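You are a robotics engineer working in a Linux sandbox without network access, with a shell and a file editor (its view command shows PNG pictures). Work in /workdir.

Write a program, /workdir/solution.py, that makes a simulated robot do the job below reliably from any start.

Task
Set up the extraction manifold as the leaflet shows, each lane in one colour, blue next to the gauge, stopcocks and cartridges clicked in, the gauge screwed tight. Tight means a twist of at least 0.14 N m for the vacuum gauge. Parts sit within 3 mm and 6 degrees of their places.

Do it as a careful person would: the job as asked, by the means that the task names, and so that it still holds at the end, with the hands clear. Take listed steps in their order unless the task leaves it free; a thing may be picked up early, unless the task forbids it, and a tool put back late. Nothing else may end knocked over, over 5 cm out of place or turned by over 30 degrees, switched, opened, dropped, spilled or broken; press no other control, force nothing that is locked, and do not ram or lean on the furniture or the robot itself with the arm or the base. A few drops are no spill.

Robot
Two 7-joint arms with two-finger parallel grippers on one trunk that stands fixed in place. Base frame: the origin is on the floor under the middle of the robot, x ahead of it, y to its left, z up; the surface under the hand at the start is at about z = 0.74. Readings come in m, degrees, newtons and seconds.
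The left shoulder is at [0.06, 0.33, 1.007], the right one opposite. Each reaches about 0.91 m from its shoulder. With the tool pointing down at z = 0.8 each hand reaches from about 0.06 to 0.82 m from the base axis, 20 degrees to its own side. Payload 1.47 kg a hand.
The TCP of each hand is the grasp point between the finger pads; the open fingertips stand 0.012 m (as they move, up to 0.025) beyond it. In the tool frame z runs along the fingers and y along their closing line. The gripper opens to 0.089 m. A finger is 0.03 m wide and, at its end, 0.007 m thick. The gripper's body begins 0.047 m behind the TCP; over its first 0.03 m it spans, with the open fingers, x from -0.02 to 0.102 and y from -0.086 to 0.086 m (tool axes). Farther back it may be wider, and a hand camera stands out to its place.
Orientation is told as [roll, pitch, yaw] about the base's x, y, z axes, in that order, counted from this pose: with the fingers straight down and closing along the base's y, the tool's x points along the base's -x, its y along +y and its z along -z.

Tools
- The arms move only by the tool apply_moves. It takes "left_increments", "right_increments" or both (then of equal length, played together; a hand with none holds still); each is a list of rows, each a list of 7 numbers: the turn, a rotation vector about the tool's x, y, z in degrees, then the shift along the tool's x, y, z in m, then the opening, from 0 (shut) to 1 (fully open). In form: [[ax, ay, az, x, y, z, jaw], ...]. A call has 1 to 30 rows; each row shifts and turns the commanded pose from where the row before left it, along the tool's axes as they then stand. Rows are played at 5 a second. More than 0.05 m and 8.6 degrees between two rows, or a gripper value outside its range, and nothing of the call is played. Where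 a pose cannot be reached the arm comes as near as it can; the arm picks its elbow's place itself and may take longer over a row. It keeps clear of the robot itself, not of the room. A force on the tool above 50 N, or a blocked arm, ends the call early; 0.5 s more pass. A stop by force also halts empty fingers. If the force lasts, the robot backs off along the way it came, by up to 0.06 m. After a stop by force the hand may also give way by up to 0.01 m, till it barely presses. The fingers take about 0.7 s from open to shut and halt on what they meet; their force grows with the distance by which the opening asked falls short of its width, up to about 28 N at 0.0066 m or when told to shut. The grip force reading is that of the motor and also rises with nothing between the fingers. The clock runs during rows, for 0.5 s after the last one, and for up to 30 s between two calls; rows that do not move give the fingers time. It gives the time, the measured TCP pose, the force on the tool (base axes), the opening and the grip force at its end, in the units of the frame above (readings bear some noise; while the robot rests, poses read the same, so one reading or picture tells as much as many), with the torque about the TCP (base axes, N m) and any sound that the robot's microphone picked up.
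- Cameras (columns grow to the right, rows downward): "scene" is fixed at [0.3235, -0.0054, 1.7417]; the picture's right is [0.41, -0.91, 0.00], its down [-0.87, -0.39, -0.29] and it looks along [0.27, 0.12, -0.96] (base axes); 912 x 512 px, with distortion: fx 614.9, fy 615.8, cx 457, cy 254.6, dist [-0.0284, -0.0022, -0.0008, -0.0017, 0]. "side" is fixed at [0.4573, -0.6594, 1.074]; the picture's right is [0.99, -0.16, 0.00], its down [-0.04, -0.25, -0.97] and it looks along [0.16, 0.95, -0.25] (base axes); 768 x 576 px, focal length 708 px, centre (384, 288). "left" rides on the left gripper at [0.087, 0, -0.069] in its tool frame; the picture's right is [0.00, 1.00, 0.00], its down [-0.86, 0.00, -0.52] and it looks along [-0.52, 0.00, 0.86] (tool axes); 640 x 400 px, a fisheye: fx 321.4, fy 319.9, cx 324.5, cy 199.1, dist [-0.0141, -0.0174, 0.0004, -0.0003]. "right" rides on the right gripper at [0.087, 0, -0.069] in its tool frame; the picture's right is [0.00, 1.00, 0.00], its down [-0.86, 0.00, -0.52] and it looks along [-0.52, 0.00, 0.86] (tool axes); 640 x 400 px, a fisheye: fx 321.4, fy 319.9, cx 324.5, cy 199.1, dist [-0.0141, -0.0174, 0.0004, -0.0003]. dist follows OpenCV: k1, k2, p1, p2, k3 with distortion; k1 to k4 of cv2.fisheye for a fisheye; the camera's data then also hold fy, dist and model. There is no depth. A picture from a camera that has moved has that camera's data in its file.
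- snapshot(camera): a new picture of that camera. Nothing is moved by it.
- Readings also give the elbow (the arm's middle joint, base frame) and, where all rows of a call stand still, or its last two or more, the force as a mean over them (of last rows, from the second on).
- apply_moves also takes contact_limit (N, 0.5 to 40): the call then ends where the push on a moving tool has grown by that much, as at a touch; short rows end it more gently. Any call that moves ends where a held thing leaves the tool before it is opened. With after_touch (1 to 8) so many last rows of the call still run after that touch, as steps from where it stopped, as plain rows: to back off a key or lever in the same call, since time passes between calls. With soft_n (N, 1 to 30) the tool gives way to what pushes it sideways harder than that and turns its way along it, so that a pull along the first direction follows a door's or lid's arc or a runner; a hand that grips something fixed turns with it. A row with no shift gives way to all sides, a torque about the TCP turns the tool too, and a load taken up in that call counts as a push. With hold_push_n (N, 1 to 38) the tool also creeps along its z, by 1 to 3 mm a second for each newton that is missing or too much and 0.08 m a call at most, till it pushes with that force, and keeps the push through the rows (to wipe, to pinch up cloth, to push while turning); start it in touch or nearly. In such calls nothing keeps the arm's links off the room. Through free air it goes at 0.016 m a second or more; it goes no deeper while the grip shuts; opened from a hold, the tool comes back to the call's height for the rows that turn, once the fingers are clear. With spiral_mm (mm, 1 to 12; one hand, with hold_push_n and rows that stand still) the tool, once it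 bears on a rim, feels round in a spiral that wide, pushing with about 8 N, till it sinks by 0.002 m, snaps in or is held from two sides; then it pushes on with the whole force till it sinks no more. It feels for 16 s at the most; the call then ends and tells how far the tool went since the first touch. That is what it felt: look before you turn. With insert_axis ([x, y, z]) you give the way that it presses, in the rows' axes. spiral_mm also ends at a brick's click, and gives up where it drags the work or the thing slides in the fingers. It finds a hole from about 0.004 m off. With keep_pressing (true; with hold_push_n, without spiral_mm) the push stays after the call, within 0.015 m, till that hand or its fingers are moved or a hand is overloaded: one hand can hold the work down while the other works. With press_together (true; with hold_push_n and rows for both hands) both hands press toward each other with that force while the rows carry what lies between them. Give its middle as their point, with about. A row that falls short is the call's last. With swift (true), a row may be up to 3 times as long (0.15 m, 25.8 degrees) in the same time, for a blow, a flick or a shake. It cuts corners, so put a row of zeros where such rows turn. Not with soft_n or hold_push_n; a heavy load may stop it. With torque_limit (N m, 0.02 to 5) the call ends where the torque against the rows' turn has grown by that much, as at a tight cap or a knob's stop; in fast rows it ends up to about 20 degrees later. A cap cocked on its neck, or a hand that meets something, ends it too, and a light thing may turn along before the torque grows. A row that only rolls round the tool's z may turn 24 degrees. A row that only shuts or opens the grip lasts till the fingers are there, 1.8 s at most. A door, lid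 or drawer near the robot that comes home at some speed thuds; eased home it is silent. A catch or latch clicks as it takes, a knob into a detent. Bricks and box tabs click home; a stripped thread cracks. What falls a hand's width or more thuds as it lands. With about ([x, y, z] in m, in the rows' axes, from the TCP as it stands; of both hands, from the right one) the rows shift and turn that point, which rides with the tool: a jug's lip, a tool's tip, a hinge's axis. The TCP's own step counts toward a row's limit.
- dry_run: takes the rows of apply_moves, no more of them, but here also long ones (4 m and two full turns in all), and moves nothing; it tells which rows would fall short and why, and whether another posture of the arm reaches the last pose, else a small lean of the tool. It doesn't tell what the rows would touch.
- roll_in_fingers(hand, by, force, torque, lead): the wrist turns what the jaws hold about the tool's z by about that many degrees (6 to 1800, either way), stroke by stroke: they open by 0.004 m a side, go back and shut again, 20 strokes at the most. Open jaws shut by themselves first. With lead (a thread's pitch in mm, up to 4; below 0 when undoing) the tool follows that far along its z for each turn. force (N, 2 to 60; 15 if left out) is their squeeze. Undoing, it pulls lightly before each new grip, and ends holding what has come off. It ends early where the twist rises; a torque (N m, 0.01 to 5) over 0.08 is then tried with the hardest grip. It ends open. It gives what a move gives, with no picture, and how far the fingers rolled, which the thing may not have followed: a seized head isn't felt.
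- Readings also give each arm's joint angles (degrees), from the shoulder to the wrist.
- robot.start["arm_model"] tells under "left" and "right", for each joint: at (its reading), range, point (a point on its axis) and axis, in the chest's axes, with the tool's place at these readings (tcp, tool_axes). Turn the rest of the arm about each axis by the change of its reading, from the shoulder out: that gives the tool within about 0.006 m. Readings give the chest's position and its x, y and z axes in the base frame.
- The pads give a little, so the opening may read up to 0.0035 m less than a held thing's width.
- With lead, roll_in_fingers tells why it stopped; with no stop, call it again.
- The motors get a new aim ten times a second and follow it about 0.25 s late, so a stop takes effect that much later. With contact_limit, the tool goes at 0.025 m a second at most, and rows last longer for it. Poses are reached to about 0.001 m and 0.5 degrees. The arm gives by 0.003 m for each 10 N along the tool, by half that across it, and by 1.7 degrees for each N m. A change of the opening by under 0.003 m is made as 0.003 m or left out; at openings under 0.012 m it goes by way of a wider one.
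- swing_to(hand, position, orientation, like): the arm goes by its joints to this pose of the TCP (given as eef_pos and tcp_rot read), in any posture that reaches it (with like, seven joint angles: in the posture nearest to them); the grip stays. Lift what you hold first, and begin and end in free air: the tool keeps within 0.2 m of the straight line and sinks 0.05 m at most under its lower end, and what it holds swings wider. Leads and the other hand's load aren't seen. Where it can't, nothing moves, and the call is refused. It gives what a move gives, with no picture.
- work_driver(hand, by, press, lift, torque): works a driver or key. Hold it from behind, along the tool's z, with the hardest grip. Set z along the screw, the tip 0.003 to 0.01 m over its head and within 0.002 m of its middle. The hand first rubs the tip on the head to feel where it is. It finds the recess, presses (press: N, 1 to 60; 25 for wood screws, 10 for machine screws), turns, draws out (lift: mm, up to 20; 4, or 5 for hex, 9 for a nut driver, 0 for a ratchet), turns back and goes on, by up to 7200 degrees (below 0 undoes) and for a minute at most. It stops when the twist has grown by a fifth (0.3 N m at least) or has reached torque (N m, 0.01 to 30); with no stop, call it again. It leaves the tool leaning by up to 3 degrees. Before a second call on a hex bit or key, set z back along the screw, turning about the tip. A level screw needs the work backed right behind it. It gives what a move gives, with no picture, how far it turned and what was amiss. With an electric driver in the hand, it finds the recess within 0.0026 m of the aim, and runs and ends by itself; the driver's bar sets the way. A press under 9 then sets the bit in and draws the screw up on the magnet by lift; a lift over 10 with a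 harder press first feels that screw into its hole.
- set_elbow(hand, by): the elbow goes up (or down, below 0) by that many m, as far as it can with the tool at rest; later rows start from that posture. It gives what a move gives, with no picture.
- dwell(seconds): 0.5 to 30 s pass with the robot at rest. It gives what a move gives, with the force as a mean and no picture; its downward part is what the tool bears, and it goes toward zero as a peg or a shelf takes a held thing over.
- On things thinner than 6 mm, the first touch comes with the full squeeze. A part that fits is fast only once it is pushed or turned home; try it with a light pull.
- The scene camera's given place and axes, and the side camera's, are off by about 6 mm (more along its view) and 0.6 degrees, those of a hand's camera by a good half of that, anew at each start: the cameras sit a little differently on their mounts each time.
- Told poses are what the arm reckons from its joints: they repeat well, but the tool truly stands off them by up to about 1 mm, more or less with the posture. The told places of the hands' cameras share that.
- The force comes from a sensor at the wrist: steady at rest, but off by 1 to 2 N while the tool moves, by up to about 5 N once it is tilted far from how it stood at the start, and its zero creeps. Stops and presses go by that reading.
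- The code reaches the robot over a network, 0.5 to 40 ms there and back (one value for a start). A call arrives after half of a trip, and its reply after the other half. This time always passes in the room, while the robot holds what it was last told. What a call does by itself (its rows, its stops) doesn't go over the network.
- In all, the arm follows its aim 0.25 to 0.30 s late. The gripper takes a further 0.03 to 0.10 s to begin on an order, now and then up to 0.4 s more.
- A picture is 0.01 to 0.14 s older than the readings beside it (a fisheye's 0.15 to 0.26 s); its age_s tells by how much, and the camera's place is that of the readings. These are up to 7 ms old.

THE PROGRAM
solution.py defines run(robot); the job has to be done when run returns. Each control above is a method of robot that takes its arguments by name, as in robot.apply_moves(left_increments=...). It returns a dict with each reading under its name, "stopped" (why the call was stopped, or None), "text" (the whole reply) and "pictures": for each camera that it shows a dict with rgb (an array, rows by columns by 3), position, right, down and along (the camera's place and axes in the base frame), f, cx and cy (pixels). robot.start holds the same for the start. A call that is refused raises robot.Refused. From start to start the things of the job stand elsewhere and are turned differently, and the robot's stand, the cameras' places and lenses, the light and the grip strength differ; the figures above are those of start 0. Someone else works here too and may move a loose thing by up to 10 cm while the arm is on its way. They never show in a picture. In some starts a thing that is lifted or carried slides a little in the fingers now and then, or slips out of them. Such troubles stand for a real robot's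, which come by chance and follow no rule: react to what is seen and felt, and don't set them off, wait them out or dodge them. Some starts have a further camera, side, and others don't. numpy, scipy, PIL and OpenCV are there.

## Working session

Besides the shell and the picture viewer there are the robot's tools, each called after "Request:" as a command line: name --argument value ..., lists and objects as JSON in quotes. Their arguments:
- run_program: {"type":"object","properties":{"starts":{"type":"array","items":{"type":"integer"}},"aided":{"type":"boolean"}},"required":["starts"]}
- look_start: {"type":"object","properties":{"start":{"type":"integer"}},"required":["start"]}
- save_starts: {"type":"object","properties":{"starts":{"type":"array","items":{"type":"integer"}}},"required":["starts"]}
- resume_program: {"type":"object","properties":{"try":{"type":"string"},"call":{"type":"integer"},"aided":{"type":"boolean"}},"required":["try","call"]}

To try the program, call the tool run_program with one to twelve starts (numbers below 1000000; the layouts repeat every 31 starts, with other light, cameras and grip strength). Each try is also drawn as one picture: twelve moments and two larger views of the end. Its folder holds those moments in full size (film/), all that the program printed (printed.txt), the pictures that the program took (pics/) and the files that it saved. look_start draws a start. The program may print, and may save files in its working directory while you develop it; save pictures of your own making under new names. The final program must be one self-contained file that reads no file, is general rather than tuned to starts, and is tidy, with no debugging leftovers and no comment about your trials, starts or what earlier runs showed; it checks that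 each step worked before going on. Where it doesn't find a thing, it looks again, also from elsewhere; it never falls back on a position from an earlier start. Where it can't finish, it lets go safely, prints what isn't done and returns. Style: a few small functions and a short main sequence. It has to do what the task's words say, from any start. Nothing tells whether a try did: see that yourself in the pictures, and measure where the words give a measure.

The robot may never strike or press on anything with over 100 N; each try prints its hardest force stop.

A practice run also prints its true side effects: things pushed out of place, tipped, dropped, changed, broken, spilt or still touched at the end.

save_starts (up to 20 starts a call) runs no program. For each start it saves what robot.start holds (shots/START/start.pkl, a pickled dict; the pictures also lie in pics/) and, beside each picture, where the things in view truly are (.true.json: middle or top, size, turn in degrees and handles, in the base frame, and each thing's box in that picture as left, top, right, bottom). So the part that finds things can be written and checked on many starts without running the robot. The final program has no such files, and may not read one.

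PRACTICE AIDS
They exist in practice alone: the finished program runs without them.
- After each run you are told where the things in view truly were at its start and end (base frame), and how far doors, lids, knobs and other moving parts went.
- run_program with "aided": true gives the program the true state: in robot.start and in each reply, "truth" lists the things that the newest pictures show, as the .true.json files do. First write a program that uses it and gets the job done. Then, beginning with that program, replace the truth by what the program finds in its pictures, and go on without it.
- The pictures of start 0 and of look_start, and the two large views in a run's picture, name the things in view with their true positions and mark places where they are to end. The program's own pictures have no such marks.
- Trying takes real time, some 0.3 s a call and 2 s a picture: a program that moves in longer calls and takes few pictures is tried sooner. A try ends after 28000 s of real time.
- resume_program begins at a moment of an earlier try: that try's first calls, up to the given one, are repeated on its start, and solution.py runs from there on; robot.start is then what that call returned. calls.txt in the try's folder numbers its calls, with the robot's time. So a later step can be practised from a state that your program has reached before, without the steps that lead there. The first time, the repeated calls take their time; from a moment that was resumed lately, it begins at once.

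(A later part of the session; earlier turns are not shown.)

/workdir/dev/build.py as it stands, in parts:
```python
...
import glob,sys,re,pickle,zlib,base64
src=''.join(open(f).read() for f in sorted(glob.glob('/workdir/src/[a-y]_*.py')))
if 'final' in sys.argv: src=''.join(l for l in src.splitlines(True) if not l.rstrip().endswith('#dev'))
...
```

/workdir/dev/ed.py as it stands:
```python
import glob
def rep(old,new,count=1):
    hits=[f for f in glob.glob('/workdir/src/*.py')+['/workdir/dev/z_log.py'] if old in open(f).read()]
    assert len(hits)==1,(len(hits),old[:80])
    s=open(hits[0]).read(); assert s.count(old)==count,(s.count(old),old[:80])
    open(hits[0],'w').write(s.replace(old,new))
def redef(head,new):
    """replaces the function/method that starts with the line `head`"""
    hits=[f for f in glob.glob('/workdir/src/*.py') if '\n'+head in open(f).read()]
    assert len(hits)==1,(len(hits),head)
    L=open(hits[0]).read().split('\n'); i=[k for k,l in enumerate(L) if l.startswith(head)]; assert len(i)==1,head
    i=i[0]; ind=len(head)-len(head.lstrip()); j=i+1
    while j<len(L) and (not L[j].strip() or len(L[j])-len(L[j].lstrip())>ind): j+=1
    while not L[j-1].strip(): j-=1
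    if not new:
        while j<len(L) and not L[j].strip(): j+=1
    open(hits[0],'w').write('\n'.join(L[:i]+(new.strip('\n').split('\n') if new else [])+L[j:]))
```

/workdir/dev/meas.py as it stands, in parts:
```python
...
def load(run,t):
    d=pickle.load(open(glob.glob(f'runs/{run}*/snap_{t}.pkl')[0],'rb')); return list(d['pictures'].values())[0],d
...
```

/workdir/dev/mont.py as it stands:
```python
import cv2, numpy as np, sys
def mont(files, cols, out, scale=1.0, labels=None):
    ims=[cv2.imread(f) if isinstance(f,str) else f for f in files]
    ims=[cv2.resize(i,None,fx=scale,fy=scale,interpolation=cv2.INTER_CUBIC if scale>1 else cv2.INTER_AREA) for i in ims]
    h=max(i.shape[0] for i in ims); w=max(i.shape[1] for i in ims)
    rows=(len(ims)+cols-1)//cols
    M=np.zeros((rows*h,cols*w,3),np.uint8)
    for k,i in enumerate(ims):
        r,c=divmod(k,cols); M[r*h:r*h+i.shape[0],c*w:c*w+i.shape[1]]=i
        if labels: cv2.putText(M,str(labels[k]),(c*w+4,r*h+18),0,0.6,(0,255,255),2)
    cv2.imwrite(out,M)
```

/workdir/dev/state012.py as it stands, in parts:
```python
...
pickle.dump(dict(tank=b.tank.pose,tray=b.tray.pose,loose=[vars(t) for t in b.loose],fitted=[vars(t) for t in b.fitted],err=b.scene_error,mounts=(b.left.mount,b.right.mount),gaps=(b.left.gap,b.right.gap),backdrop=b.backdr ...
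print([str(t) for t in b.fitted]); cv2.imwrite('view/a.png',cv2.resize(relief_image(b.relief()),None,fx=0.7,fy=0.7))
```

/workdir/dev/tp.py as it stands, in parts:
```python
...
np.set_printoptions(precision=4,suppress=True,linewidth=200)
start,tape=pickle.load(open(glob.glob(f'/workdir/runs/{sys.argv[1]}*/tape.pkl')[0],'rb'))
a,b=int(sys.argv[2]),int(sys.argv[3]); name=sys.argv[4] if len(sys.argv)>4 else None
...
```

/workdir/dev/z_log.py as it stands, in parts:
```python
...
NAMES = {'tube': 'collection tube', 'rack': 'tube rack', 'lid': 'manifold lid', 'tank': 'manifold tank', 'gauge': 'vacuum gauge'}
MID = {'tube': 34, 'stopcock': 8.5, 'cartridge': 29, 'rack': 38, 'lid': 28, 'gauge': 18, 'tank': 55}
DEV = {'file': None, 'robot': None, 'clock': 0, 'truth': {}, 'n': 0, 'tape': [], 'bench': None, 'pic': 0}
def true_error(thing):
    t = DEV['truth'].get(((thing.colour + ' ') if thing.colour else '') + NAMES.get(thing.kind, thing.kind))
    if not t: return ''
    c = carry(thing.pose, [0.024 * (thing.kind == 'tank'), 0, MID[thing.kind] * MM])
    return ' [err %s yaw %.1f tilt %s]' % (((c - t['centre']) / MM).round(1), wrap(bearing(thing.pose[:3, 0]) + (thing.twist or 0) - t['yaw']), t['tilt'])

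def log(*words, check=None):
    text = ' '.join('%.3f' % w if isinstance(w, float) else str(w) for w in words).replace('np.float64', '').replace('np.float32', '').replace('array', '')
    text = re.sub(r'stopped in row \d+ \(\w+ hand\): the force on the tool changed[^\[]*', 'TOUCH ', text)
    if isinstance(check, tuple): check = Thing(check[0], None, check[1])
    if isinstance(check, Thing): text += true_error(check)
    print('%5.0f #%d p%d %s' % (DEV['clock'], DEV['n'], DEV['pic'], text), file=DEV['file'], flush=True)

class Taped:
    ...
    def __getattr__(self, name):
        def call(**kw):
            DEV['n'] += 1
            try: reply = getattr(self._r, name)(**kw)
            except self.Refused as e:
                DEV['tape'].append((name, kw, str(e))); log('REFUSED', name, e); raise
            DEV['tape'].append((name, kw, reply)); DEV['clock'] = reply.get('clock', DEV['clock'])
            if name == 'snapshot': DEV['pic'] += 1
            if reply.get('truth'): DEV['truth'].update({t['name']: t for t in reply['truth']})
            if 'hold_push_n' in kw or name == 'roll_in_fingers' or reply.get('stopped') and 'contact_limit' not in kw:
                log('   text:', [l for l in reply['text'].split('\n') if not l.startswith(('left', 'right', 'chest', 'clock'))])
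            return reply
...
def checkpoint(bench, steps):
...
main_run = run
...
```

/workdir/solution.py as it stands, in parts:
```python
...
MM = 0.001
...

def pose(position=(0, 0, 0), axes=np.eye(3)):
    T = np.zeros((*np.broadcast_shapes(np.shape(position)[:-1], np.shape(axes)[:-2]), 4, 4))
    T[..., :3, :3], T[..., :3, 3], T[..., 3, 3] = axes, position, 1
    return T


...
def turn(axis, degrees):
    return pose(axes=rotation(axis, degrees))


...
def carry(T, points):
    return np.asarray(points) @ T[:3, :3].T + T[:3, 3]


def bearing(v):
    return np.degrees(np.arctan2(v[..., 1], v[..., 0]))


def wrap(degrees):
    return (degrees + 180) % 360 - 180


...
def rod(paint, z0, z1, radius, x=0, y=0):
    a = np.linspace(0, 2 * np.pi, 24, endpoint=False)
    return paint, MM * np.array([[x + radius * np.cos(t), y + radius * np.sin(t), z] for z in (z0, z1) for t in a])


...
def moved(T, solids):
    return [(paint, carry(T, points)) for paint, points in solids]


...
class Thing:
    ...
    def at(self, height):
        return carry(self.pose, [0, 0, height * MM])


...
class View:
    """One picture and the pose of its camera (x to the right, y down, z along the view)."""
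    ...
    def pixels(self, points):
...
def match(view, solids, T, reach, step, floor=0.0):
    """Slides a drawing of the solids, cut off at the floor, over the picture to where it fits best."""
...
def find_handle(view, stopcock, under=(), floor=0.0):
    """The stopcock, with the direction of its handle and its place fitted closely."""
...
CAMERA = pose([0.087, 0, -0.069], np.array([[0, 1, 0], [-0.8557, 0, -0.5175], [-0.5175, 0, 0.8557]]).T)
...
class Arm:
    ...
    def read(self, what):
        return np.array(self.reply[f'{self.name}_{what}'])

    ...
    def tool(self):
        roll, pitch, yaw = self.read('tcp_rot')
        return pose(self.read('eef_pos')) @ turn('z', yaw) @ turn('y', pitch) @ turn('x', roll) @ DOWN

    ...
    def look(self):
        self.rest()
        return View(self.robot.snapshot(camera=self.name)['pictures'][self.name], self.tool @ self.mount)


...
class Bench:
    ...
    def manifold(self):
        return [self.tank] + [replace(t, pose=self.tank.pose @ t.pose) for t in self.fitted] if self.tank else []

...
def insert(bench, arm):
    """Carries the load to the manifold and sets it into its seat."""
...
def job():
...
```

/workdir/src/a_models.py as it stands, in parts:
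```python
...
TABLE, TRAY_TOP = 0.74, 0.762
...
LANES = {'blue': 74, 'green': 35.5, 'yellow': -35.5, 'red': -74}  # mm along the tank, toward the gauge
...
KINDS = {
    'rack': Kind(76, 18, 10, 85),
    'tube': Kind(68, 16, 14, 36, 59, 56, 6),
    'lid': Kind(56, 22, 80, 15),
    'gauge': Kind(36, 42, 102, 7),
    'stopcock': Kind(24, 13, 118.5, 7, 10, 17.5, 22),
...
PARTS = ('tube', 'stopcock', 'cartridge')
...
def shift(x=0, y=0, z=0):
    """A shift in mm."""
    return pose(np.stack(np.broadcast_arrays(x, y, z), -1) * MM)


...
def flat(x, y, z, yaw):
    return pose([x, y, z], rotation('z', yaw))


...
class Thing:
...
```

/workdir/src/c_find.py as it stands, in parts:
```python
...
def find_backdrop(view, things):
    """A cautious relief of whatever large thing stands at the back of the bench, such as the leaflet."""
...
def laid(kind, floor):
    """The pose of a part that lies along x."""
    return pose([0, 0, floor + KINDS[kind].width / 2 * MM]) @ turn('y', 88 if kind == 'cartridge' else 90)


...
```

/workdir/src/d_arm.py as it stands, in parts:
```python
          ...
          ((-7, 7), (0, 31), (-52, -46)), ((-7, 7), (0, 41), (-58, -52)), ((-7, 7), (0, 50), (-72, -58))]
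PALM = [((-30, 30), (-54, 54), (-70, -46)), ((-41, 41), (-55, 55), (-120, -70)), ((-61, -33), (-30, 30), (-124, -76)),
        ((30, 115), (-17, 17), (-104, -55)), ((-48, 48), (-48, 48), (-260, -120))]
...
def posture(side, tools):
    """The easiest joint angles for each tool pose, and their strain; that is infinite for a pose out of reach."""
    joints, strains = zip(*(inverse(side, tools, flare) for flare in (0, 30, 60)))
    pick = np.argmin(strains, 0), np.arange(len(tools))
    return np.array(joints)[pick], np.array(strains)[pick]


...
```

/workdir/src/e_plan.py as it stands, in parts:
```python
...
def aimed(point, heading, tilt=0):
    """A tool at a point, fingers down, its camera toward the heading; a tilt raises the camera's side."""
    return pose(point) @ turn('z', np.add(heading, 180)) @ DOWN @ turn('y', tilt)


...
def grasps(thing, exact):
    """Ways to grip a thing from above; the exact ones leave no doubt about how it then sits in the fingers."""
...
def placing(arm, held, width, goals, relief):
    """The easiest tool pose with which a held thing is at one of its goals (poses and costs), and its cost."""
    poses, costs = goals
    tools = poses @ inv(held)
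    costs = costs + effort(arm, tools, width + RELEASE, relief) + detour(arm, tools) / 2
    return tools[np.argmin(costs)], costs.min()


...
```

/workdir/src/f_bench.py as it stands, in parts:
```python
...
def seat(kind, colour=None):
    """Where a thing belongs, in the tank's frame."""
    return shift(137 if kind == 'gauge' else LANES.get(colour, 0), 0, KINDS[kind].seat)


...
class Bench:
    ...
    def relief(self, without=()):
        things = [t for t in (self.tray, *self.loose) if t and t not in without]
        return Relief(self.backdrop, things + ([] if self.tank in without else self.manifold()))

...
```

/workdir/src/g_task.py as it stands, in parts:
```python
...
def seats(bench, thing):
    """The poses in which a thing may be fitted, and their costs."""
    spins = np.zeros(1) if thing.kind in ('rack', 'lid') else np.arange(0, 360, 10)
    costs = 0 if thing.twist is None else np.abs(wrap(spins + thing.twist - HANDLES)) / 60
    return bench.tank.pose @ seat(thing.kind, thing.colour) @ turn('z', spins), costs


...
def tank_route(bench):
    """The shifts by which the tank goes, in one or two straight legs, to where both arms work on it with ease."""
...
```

```bash
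cd /workdir; cat > dev/lg.sh <<'E'
#!/bin/bash
# lg.sh RUN [from-regex] [n]
f=$(ls /workdir/runs/$1*/log.txt | head -1)
awk -v pat="${2:-.}" 'go || $0 ~ pat {go=1; print}' $f | grep -v "survey" | sed -E 's/([0-9]\.[0-9])[0-9]+([], ])/\1\2/g; s/ +/ /g; s/ None//g' | cut -c1-${4:-170} | head -${3:-80}
E
chmod +x dev/lg.sh; cut -c1-190 runs/015_start0/log.txt | head -70
```

```text
    0 #189 p0 ===== the blue stopcock
  412 #193 p1 hover the blue stopcock 5.149 False ((0.87020373), ([-0.433, -1.935,  0.   ]), 80) [err [ 2.2 -3.3  1.5] yaw -11.5 tilt 90]
  412 #193 p1 plan right 4.769 direct 0.032 [ 0.8  0.6 -0. ] [-0. -0. -1.]
  416 #195 p1 descended [-0.585  0.277 -0.197] TOUCH 
  418 #196 p1 gripped the blue stopcock 0.021 0.020 0.032
  419 #197 p1 lifted 0.021 [err [ 2.1 -2.6  0.6] yaw -8.6 tilt 90]
  424 #202 p2 measure stopcock 4 4 4 [8.051 2.034 0.941] [err [ 1.7 -0.5  0.9] yaw 0.3 tilt 0]
  434 #208 p2   lower [0.335 0.661 3.838] TOUCH [0.2 0.3 0.7]  [err [-0.9 -4.2 -5. ] yaw -78.7 tilt 1]
  435 #209 p2   lower [-0.265  0.561 -0.362] TOUCH [-0.1  0.2  1.3]  [err [ 0.1 -4.2 -1. ] yaw -77.7 tilt 0]
  444 #215 p3 inspect the blue stopcock 0.73799306 0.100 0.51551473 0.054 [-0.485  0.024  0.   ] [err [-0.4 -4.1 -1. ] yaw 122.3 tilt 0]
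  444 #215 p3 handle 160.044 148 0.7188084 [err [-0.6 -4.4 -1. ] yaw -89.7 tilt 0]
  450 #219 p3 turn 0 122.000 0.013 [err [-1.6 -4.4 -1. ] yaw -89.7 tilt 1]
  459 #225 p4 inspect the blue stopcock 0.6104976 0.082 0.42204055 0.044 [0.016 0.623 0.   ] [err [ 4.7  1.5 -1. ] yaw 0.3 tilt 0]
  459 #225 p4 handle 270.000 268 0.5153294 [err [ 5.   1.5 -1. ] yaw -91.7 tilt 0]
  464 #229 p4 turn 0 2.000 0.013 [err [ 5.   1.5 -1. ] yaw -91.7 tilt 0]
  468 #231 p4 press [0.383 0.061 0.89 ] None [-2.8 -4.  16.7] heard: snap
  473 #236 p5 inspect the blue stopcock 0.55502886 0.075 0.4050405 0.043 [0.256 1.211 0.   ] [err [3.9 1.7 0. ] yaw -2.7 tilt 0]
  473 #236 p5 FITTED the blue stopcock [err [3.9 1.7 0. ] yaw -92.7 tilt 0]
  473 #236 p5 ===== the green stopcock
  483 #242 p6 hover the green stopcock 16.742 False ((0.8741006), ([-0.16 , -1.071,  0.   ]), 80) [err [ 1.3 -3.2  1.5] yaw -9.0 tilt 90]
  483 #242 p6 plan right 23.872 aside 0.034 [0.3 0.9 0.2] [ 0.1  0.2 -1. ]
  492 #248 p7 hover the green stopcock 23.872 False ((0.8762192), ([-0.077, -1.091,  0.   ]), 80) [err [ 1.2 -4.3  1.5] yaw -9.0 tilt 90]
  492 #248 p7 plan right 13.846 aside 0.034 [0.3 0.9 0.2] [ 0.1  0.2 -1. ]
  497 #250 p7 descended [-0.037 -0.165 -0.498] TOUCH 
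  499 #251 p7 gripped the green stopcock 0.028 0.028 0.034
  500 #252 p7 lifted 0.028 [err [ 1.2 -3.3  1.1] yaw -16.5 tilt 88]
  503 #254 p7 put down [0.336 0.43  0.1  ] [err [ 1.3 -4.2  0.5] yaw -57.4 tilt 88]
  509 #259 p8 hover the green stopcock 0.941 False ((0.8551517), ([0.312, 1.301, 0.   ]), 80) [err [ 1.6 -2.9  1.5] yaw -11.5 tilt 90]
  509 #259 p8 plan right 0.155 aside 0.032 [ 0.8  0.6 -0. ] [-0. -0. -1.]
  514 #261 p8 descended [ 0.433  0.33  -0.297] TOUCH 
  515 #262 p8 gripped the green stopcock 0.020 0.020 0.032
  516 #263 p8 lifted 0.020 [err [ 1.5 -2.9  1.1] yaw -7.5 tilt 91]
  519 #265 p8 put down [-0.366 -0.093  0.2  ] [err [ 2.3 -2.2  0.5] yaw -7.0 tilt 91]
  523 #270 p9 hover the green stopcock 0.118 False ((0.8433497), ([-0.435, -0.528,  0.   ]), 80) [err [ 1.8 -2.7  1.5] yaw -12.5 tilt 90]
  523 #270 p9 plan right 0.152 aside 0.032 [ 0.8  0.6 -0. ] [-0. -0. -1.]
  528 #272 p9 descended [-0.121  0.359 -0.097] TOUCH 
  529 #273 p9 gripped the green stopcock 0.021 0.020 0.032
  530 #274 p9 lifted 0.021 [err [ 1.6 -2.7  0.5] yaw -7.5 tilt 91]
  533 #276 p9 put down [0.23  0.012 0.1  ] [err [ 1.3 -2.2  0.5] yaw -7.0 tilt 91]
  537 #281 p10 hover the green stopcock 0.120 False ((0.8736514), ([ 0.481, -0.422,  0.   ]), 80) [err [ 1.8 -2.6  1.5] yaw -11.5 tilt 90]
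  537 #281 p10 plan right 0.153 aside 0.032 [ 0.8  0.6 -0. ] [-0. -0. -1.]
  542 #283 p10 descended [-0.136  0.154 -0.397] TOUCH 
  543 #284 p10 gripped the green stopcock 0.020 0.020 0.032
  544 #285 p10 lifted 0.020 [err [ 2.5 -2.8  0.7] yaw 173.4 tilt 91]
  546 #287 p10 put down [-0.404 -0.149  0.1  ] [err [ 2.3 -2.2  0.5] yaw -7.1 tilt 91]
  551 #292 p11 hover the green stopcock 0.117 False ((0.8618463), ([-0.583, -0.405,  0.   ]), 80) [err [ 2.7 -2.7  1.5] yaw -10.0 tilt 90]
  551 #292 p11 plan right 0.153 aside 0.032 [ 0.8  0.6 -0. ] [-0. -0. -1.]
  555 #294 p11 descended [-0.252 -0.326 -0.197] TOUCH 
  557 #295 p11 gripped the green stopcock 0.020 0.020 0.032
  558 #296 p11 lifted 0.020 [err [ 1.7 -3.   1.4] yaw 170.0 tilt 90]
  560 #298 p11 put down [ 0.216  0.296 -0.1  ] [err [ 2.3 -2.2  0.5] yaw -10.1 tilt 90]
  565 #303 p12 hover the green stopcock 0.118 False ((0.8668532), ([0.397, 0.158, 0.   ]), 80) [err [ 2.7 -3.1  1.5] yaw -8.8 tilt 90]
  565 #303 p12 plan right 0.151 aside 0.032 [ 0.8  0.7 -0. ] [-0. -0. -1.]
  569 #305 p12 descended [-0.369 -0.666 -0.397] TOUCH 
  571 #306 p12 gripped the green stopcock 0.020 0.020 0.032
  572 #307 p12 lifted 0.020 [err [ 1.7 -2.2  1.6] yaw -8.6 tilt 90]
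  574 #309 p12 put down [0.396 0.45  0.1  ] [err [ 1.3 -3.2  1.5] yaw -9.1 tilt 90]
  579 #314 p13 hover the green stopcock 0.115 False ((0.8910327), ([0.985, 0.226, 0.   ]), 80) [err [ 2.3 -3.   1.5] yaw -8.8 tilt 90]
  579 #314 p13 plan right 0.147 aside 0.032 [ 0.8  0.7 -0. ] [-0. -0. -1.]
  583 #316 p13 descended [-0.057 -0.033 -0.197] TOUCH 
  585 #317 p13 gripped the green stopcock 0.020 0.020 0.032
  586 #318 p13 lifted 0.020 [err [ 2.1 -3.1  1.1] yaw -12.3 tilt 89]
  588 #320 p13 put down [0.765 0.653 0.1  ] [err [ 1.3 -3.2  0.5] yaw -12.1 tilt 89]
  591 #322 p13 TROUBLE the green stopcock could not be picked up
  596 #327 p14 TROUBLE the tank or the tray is not to be seen
  600 #330 p15 TROUBLE the tank or the tray is not to be seen
  603 #333 p16 TROUBLE the tank or the tray is not to be seen
  606 #336 p17 TROUBLE the tank or the tray is not to be seen
  610 #339 p18 TROUBLE the tank or the tray is not to be seen
  613 #341 p18 END cpu 14.432
```

```bash
cd /workdir; python3 - <<'E'
import sys; sys.path.insert(0,'dev')
from ed import *
rep("""    return ' [err %s yaw %.1f tilt %s]' % (((c - t['centre']) / MM).round(1), wrap(bearing(thing.pose[:3, 0]) + (thing.twist or 0) - t['yaw']), t['tilt'])""",
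"""    yaw = wrap(bearing(thing.pose[:3, 0]) + (thing.twist or 0) - t['yaw'] + 90 * (thing.kind == 'stopcock'))
    if thing.kind == 'stopcock' and thing.twist is not None: c = carry(thing.pose @ turn('z', thing.twist), [0.00335, 0, 0.0085])
    show = thing.kind in ('rack', 'lid', 'tank') or thing.kind == 'stopcock' and not thing.lying
    return ' [err %s%s%s]' % (((c - t['centre']) / MM).round(1), ' yaw %.1f' % yaw * show, ' tilt %s' % t['tilt'] * (t['tilt'] not in (0, 90)))""")
E
cat > dev/replay.py <<'E'
"""replay(run): runs the sources (or the run's own solution.py) on a recorded tape, as long as the calls stay the same."""
import sys,glob,pickle,os
sys.path.insert(0,'/workdir/dev')
from mont import mont
for f in sorted(glob.glob('/workdir/src/[a-y]_*.py'))+['/workdir/dev/z_log.py']: exec(compile(open(f).read(),f,'exec'))
class End(BaseException): pass
def folder(run): return sorted(glob.glob(f'/workdir/runs/{run}*'),key=len)[0]
class Tape:
    class Refused(Exception): pass
    def __init__(s,run,stop=None,begin=None):
        d=folder(run); s.start,s.tape=pickle.load(open(d+'/tape.pkl','rb')); s.i=0
        state=pickle.load(open(d+'/resumed.pkl','rb')) if os.path.exists(d+'/resumed.pkl') else None
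        s.base=state.get('n',189) if state else 0
        if begin:
            state=pickle.load(open(d+f'/state_{begin}.pkl','rb')); s.i=begin-s.base
            s.start=dict(s.start)
            for n,k,r in s.tape[:s.i]:
                if n!='snapshot' and not isinstance(r,str): s.start=r
            DEV['pic']=sum(n=='snapshot' for n,k,r in s.tape[:s.i])
        if state:
            import zlib,base64; DEV['state']=base64.b64encode(zlib.compress(pickle.dumps(state)))
        s.stop=stop and stop-s.base
    def __getattr__(s,name):
        def call(**kw):
            if s.i>=len(s.tape) or s.i==s.stop: raise End()
            n,k,r=s.tape[s.i]; s.i+=1
            if n!=name: print('DIVERGED at',s.i+s.base,n,name); raise End()
            if isinstance(r,str): raise s.Refused(r)
            return r
        return call
VIEWS=[]; BENCH=[]
_vi=View.__init__
def _init(s,*a): _vi(s,*a); VIEWS.append(s); s.truth=dict(DEV['truth'])
View.__init__=_init
_bi=Bench.__init__
def _binit(s,*a): _bi(s,*a); BENCH.append(s)
Bench.__init__=_binit
def replay(run,stop=None,quiet=True,begin=None):
    DEV['file']=open('/tmp/replay.log','w') if quiet else sys.stdout; DEV['n']=0
    try: main_run(Taped(Tape(run,stop,begin)))
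    except End: return sys.exc_info()[2]
    except Exception: print(traceback.format_exc()[-400:]); return sys.exc_info()[2]
def frame(tb,name):
    out=None
    while tb:
        if tb.tb_frame.f_code.co_name==name: out=tb.tb_frame.f_locals
        tb=tb.tb_next
    return out
def state(run,n):
    """bench at a checkpoint"""
    DEV['file']=open('/tmp/replay.log','w'); t=Taped(Tape(run,None,n)); b=Bench(t); checkpoint(b,job()); return b
def shot(run,n,mounts=None):
    """view of the snapshot that is call n"""
    t=Tape(run); name,k,r=t.tape[n-1-t.base]; cam=k['camera']; pic=r['pictures'][cam]
    if cam=='scene': v=View(pic,pose(pic['position'],np.array([pic['right'],pic['down'],pic['along']]).T))
    else:
        last=sorted(glob.glob(folder(run)+'/state_*.pkl'),key=lambda f:int(f.split('_')[-1][:-4]))
        m=pickle.load(open(last[-1],'rb'))['mounts'][cam=='right'] if last else CAMERA
        a=Arm(t,cam); a.reply=[x for nm,_,x in t.tape[:n-1-t.base] if nm!='snapshot' and not isinstance(x,str)][-1]; v=View(pic,a.tool@m); v.tool=a.tool
    v.truth={x['name']:x for x in r.get('truth',[])}; return v
def draw(v,things,scale=1):
    im=cv2.resize(v.picture['rgb'][...,::-1],None,fx=scale,fy=scale,interpolation=cv2.INTER_CUBIC)
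    for t in things:
        for p,pts in (moved(t.pose,t.solids) if isinstance(t,Thing) else t):
            if p is None: continue
            uv=(v.pixels(pts)+0.5)*scale-0.5
            cv2.polylines(im,[cv2.convexHull(np.int32(uv*16))],True,(255,0,255),1,cv2.LINE_AA,4)
    return im
def crop(v,point,things=(),half=50,scale=4):
    c=np.int32(v.pixels(np.asarray(point,float))); im=draw(v,things,scale); im=cv2.copyMakeBorder(im,*[half*scale]*4,cv2.BORDER_CONSTANT)
    return im[c[1]*scale:(c[1]+2*half)*scale,c[0]*scale:(c[0]+2*half)*scale].copy()
def relief_image(r):
    h=np.uint8(np.clip((r.grown[0]-0.736)/0.15,0,1)**0.5*255); return cv2.applyColorMap(h.T[::-1,::-1].copy(),cv2.COLORMAP_VIRIDIS)
E
cat > dev/u13.py <<'E'
from replay import *
b=state('015',236); ims=[]
for n,tw in ((215,148),(225,269.7),(236,272.5)):
    v=shot('015',n); t=b.manifold()[-1]; under=[rod('blue',-8,-0.5,7.5)]
    t=replace(t,pose=match(v,t.solids+under,t.pose,0.01,0.5*MM).pose)
    s=find_handle(v,t,under); print(s.twist,s.score)
    ims+=[crop(v,t.at(10),(),45,4),crop(v,t.at(10),[s],45,4)]
mont(ims[::2]+ims[1::2],3,'view/a.png')
E
python3 dev/u13.py
```

```text
146 0.71917945
268 0.5156653
274 0.4286153
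```

View /workdir/view/a.png

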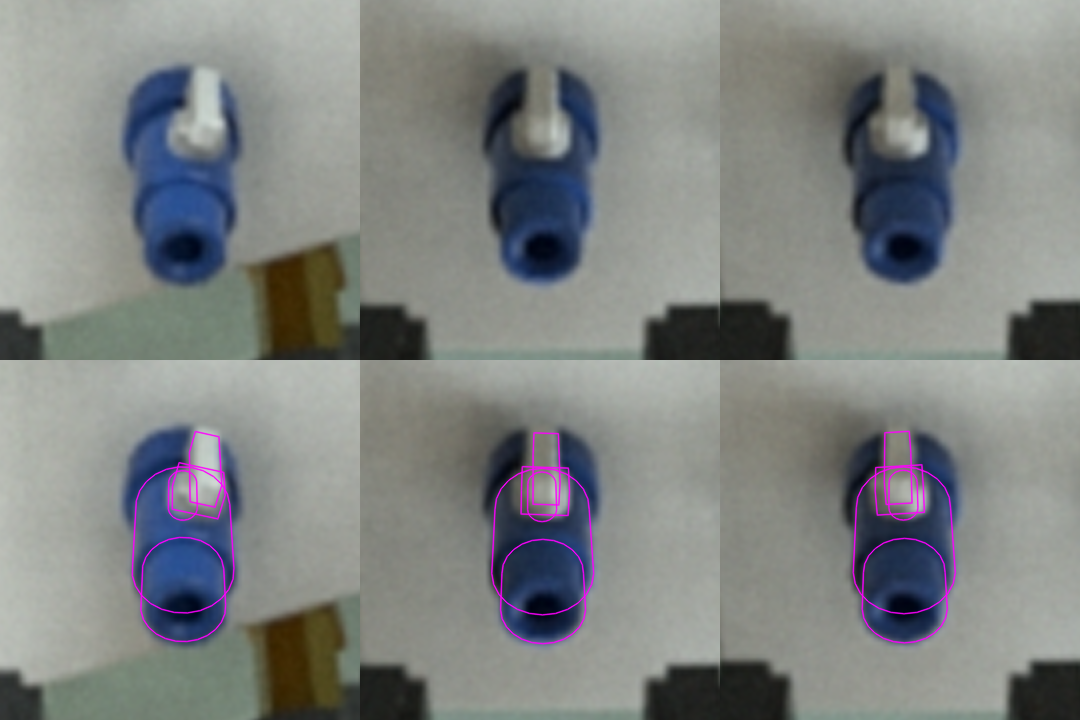

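```bash
cd /workdir; cat dev/tab.py | head -30; cat > dev/fake.py <<'E'
from replay import *
import json
class Fake:
    def __init__(s,n): s.start=pickle.load(open(f'/workdir/shots/{n}/start.pkl','rb'))
def truth(n):
    T={}
    for f in sorted(glob.glob(f'/workdir/shots/{n}/pics/*.true.json')):
        T.update({t['name']:t for t in json.load(open(f))['things']})
    return T
def true_bench(n):
    DEV['file']=open('/tmp/replay.log','w')
    r=Fake(n); b=Bench(r); T=truth(n)
    pic=r.start['pictures']['scene']; v=View(pic,pose(pic['position'],np.array([pic['right'],pic['down'],pic['along']]).T))
    t=T['manifold tank']; b.tank=Thing('tank',None,flat(*t['centre'][:2],TABLE,t['yaw'])@shift(-24))
    g=T['vacuum gauge']; b.loose=[Thing('gauge',None,flat(*g['centre'][:2],TRAY_TOP,0),1)]
    yaw=g['yaw']+90
    b.tray=Thing('tray',None,flat(*g['centre'][:2],TABLE,yaw)@shift(85))
    for k,nm in (('rack','tube rack'),('lid','manifold lid')): b.loose.append(Thing(k,None,flat(*T[nm]['centre'][:2],TABLE,T[nm]['yaw']),1))
    for c in LANES:
        for k in PARTS:
            t=T.get(c+' '+NAMES.get(k,k))
            if not t: continue
            if t['tilt']<5: P=flat(*t['centre'][:2],TABLE+KINDS[k].stowed*MM,t['yaw']-90); tw=0 if k=='stopcock' else None
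            else: P=flat(*t['centre'][:2],0,t['yaw']-90)@laid(k,TABLE)@shift(z=-MID[k]); tw=80 if k=='stopcock' else None
            if k=='stopcock': P=P@turn('z',tw)@shift(-3.35)@turn('z',-tw)
            b.loose.append(Thing(k,c,P,1,tw))
    b.backdrop=find_backdrop(v,[b.tray,*b.loose,b.tank])
    for a in (b.left,b.right):
        a.reply=dict(r.start); a.reply[a.name+'_joint angles']=posture(a.side,aimed([0.5,0.1*a.side,0.95],0)[None])[0][0]
    return b
E
cat > dev/u14.py <<'E'
from fake import *
for n in ([int(a) for a in sys.argv[1:]] or range(31)):
    b=true_bench(n); b.loose=[t for t in b.loose if t.kind!='rack']; b.fitted=[Thing('rack',None,seat('rack'))]
    try: route=tank_route(b)
    except Trouble as e: print(n,e); continue
    if route: b.tank.pose=pose(route[-1])@b.tank.pose
    b.loose=[t for t in b.loose if t.kind in PARTS[1:]]; b.fitted+=[Thing(k,None,seat(k)) for k in('lid','gauge')]
    out=[]
    for kind in PARTS[1:]:
      for c in ('green','yellow','blue','red'):
        r=b.relief(); cs=[]
        for tw in ((80,280) if kind=='stopcock' else (None,)):
            t=Thing(kind,c,flat(0.5,-0.2,0,0)@laid(kind,TABLE),1,tw)
            p=min((p for p in grasps(t,True) if p.tool[0,0]>0),key=lambda p:p.cost); 
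            cs.append(placing(b.right,inv(p.tool)@t.pose,p.width,seats(b,t),r)[1])
        out.append('/'.join('%.0f'%x for x in cs)); b.fitted.append(Thing(kind,c,seat(kind,c),0,-90 if kind=='stopcock' else None))
    print(n,len(route),b.tank.pose[:2,3].round(2),round(bearing(b.tank.pose[:3,0])),*out)
E
time python3 dev/u14.py
```

```text
import json,glob,pickle
def truth(s):
    T={}
    for f in glob.glob(f'/workdir/shots/{s}/pics/*.true.json'):
        for t in json.load(open(f))['things']: T[t['name']]=t
    return T
if __name__=='__main__':
  for s in range(31):
    T=truth(s)
    d=pickle.load(open(f'shots/{s}/start.pkl','rb'))
    def f(n):
        t=T.get(n)
        return '%.3f %.3f %.3f y%4d'%(*t['centre'],t['yaw']) if t else 'none'
    print(s,'tank',f('manifold tank'),'| rack',f('tube rack'),'| lid',f('manifold lid'),'| gauge',f('vacuum gauge'), len(T), 'side' in d['pictures'], d['chest position'])
    print('     ', '; '.join('%s %s %.3f %.3f %.3f y%d t%d'%(n.split()[0][0],n.split()[1][:4],*t['centre'],t['yaw'],t['tilt']) for n,t in T.items() if t['tilt']>3))
0 1 [0.36 0.14] -73 inf/6 4/inf 5/3 3/2 1 1 1 1
1 there is no free place for the tank
2 1 [0.36 0.14] -81 inf/5 4/inf 4/3 2/2 1 1 1 1
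3 2 [0.48 0.04] -108 4/4 3/inf 2/2 2/2 1 1 1 1
4 1 [0.36 0.12] -90 5/5 3/inf 2/3 2/2 1 1 1 1
5 1 [0.37 0.14] -74 inf/5 4/inf 5/3 2/2 1 1 1 1
6 1 [0.36 0.12] -90 5/5 3/inf 2/3 2/2 1 1 1 1
7 1 [0.43 0.06] 14 inf/4 5/3 2/3 2/1 1 1 1 1
8 1 [0.38 0.13] 108 3/inf inf/5 2/2 3/1 1 1 1 1
9 2 [0.41 0.09] -97 4/5 3/inf 2/2 2/2 1 1 1 1
10 1 [0.37 0.1 ] -90 4/4 3/inf 2/3 2/2 1 1 1 1
11 2 [0.47 0.05] -113 3/4 3/inf 2/2 2/3 1 1 1 1
12 1 [0.41 0.1 ] 99 3/inf inf/5 2/2 3/1 1 1 1 1
13 1 [0.36 0.11] -90 4/4 3/inf 2/2 2/2 1 1 1 1
14 1 [0.42 0.09] -109 3/4 3/inf 2/2 2/2 1 1 1 1
15 1 [0.37 0.14] -88 5/5 3/inf 4/3 2/2 1 1 1 1
16 2 [0.49 0.02] -110 4/4 3/inf 2/2 2/2 1 1 1 1
17 1 [0.36 0.13] 102 3/inf inf/5 2/2 3/1 1 1 1 1
18 1 [0.4 0.1] -97 3/4 3/inf 2/2 2/2 1 1 1 1
19 1 [0.42 0.09] -102 2/4 2/inf 2/2 2/2 1 1 1 1
20 0 [0.41 0.05] 72 3/inf 4/4 2/2 3/2 1 1 1 1
21 2 [0.39 0.12] -95 5/4 3/inf 2/2 2/2 1 1 1 1
22 1 [0.37 0.1 ] 89 3/inf 4/4 2/2 3/2 1 1 1 1
23 2 [0.37 0.1 ] 88 3/inf 4/4 2/2 3/2 1 1 1 1
24 2 [0.37 0.11] 90 3/inf 4/4 2/2 3/2 1 1 1 1
25 1 [0.36 0.15] -66 inf/7 4/inf 5/4 3/1 1 1 1 1
26 2 [ 0.59 -0.02] -78 inf/10 4/inf 8/5 3/1 1 1 1 1
27 there is no free place for the tank
28 0 [ 0.45 -0.06] -1 inf/4 7/3 2/3 2/1 1 1 1 1
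29 2 [0.39 0.12] 104 3/inf inf/5 2/2 3/1 1 1 1 1
30 1 [0.4 0.1] -103 3/4 3/inf 2/2 2/2 1 1 1 1
real	0m36.778s
user	0m35.988s
sys	0m0.979s
```

```bash
cd /workdir; python3 - <<'E'
import sys; sys.path.insert(0,'dev')
from ed import *
rep("PALM = [((-30, 30), (-54, 54), (-70, -46)), ((-41, 41), (-55, 55), (-120, -70)), ((-61, -33), (-30, 30), (-124, -76)),","PALM = [((-21, 30), (-54, 54), (-77, -46)), ((-41, 41), (-55, 55), (-120, -77)), ((-61, -33), (-30, 30), (-124, -77)),")
rep("else np.arange(0, 360, 10)\n","else np.arange(0, 360, 5 if thing.lying else 15)\n")
E
python3 dev/u14.py 0 2 7 8 12 25 26 28; cat > dev/u15.py <<'E'
from fake import *
ims=[]
for n in (1,27,26,3):
    b=true_bench(n); ims.append(relief_image(b.relief()))
mont(ims,2,'view/a.png',0.6,[1,27,26,3])
E
python3 dev/u15.py
```

```text
0 1 [0.36 0.14] -73 inf/6 3/1 4/3 2/1 1 1 1 1
2 1 [0.36 0.14] -81 3/5 3/1 4/3 2/2 1 1 1 1
7 1 [0.43 0.06] 14 5/4 3/1 2/3 2/1 1 1 1 1
8 1 [0.38 0.13] 108 2/6 3/1 2/2 3/1 1 1 1 1
12 1 [0.41 0.1 ] 99 2/6 3/1 2/2 3/1 1 1 1 1
25 1 [0.36 0.15] -66 inf/6 3/1 5/3 3/1 1 1 1 1
26 2 [ 0.59 -0.02] -78 8/9 3/1 8/4 3/1 1 1 1 1
28 0 [ 0.45 -0.06] -1 5/4 3/1 2/3 2/1 1 1 1 1
```

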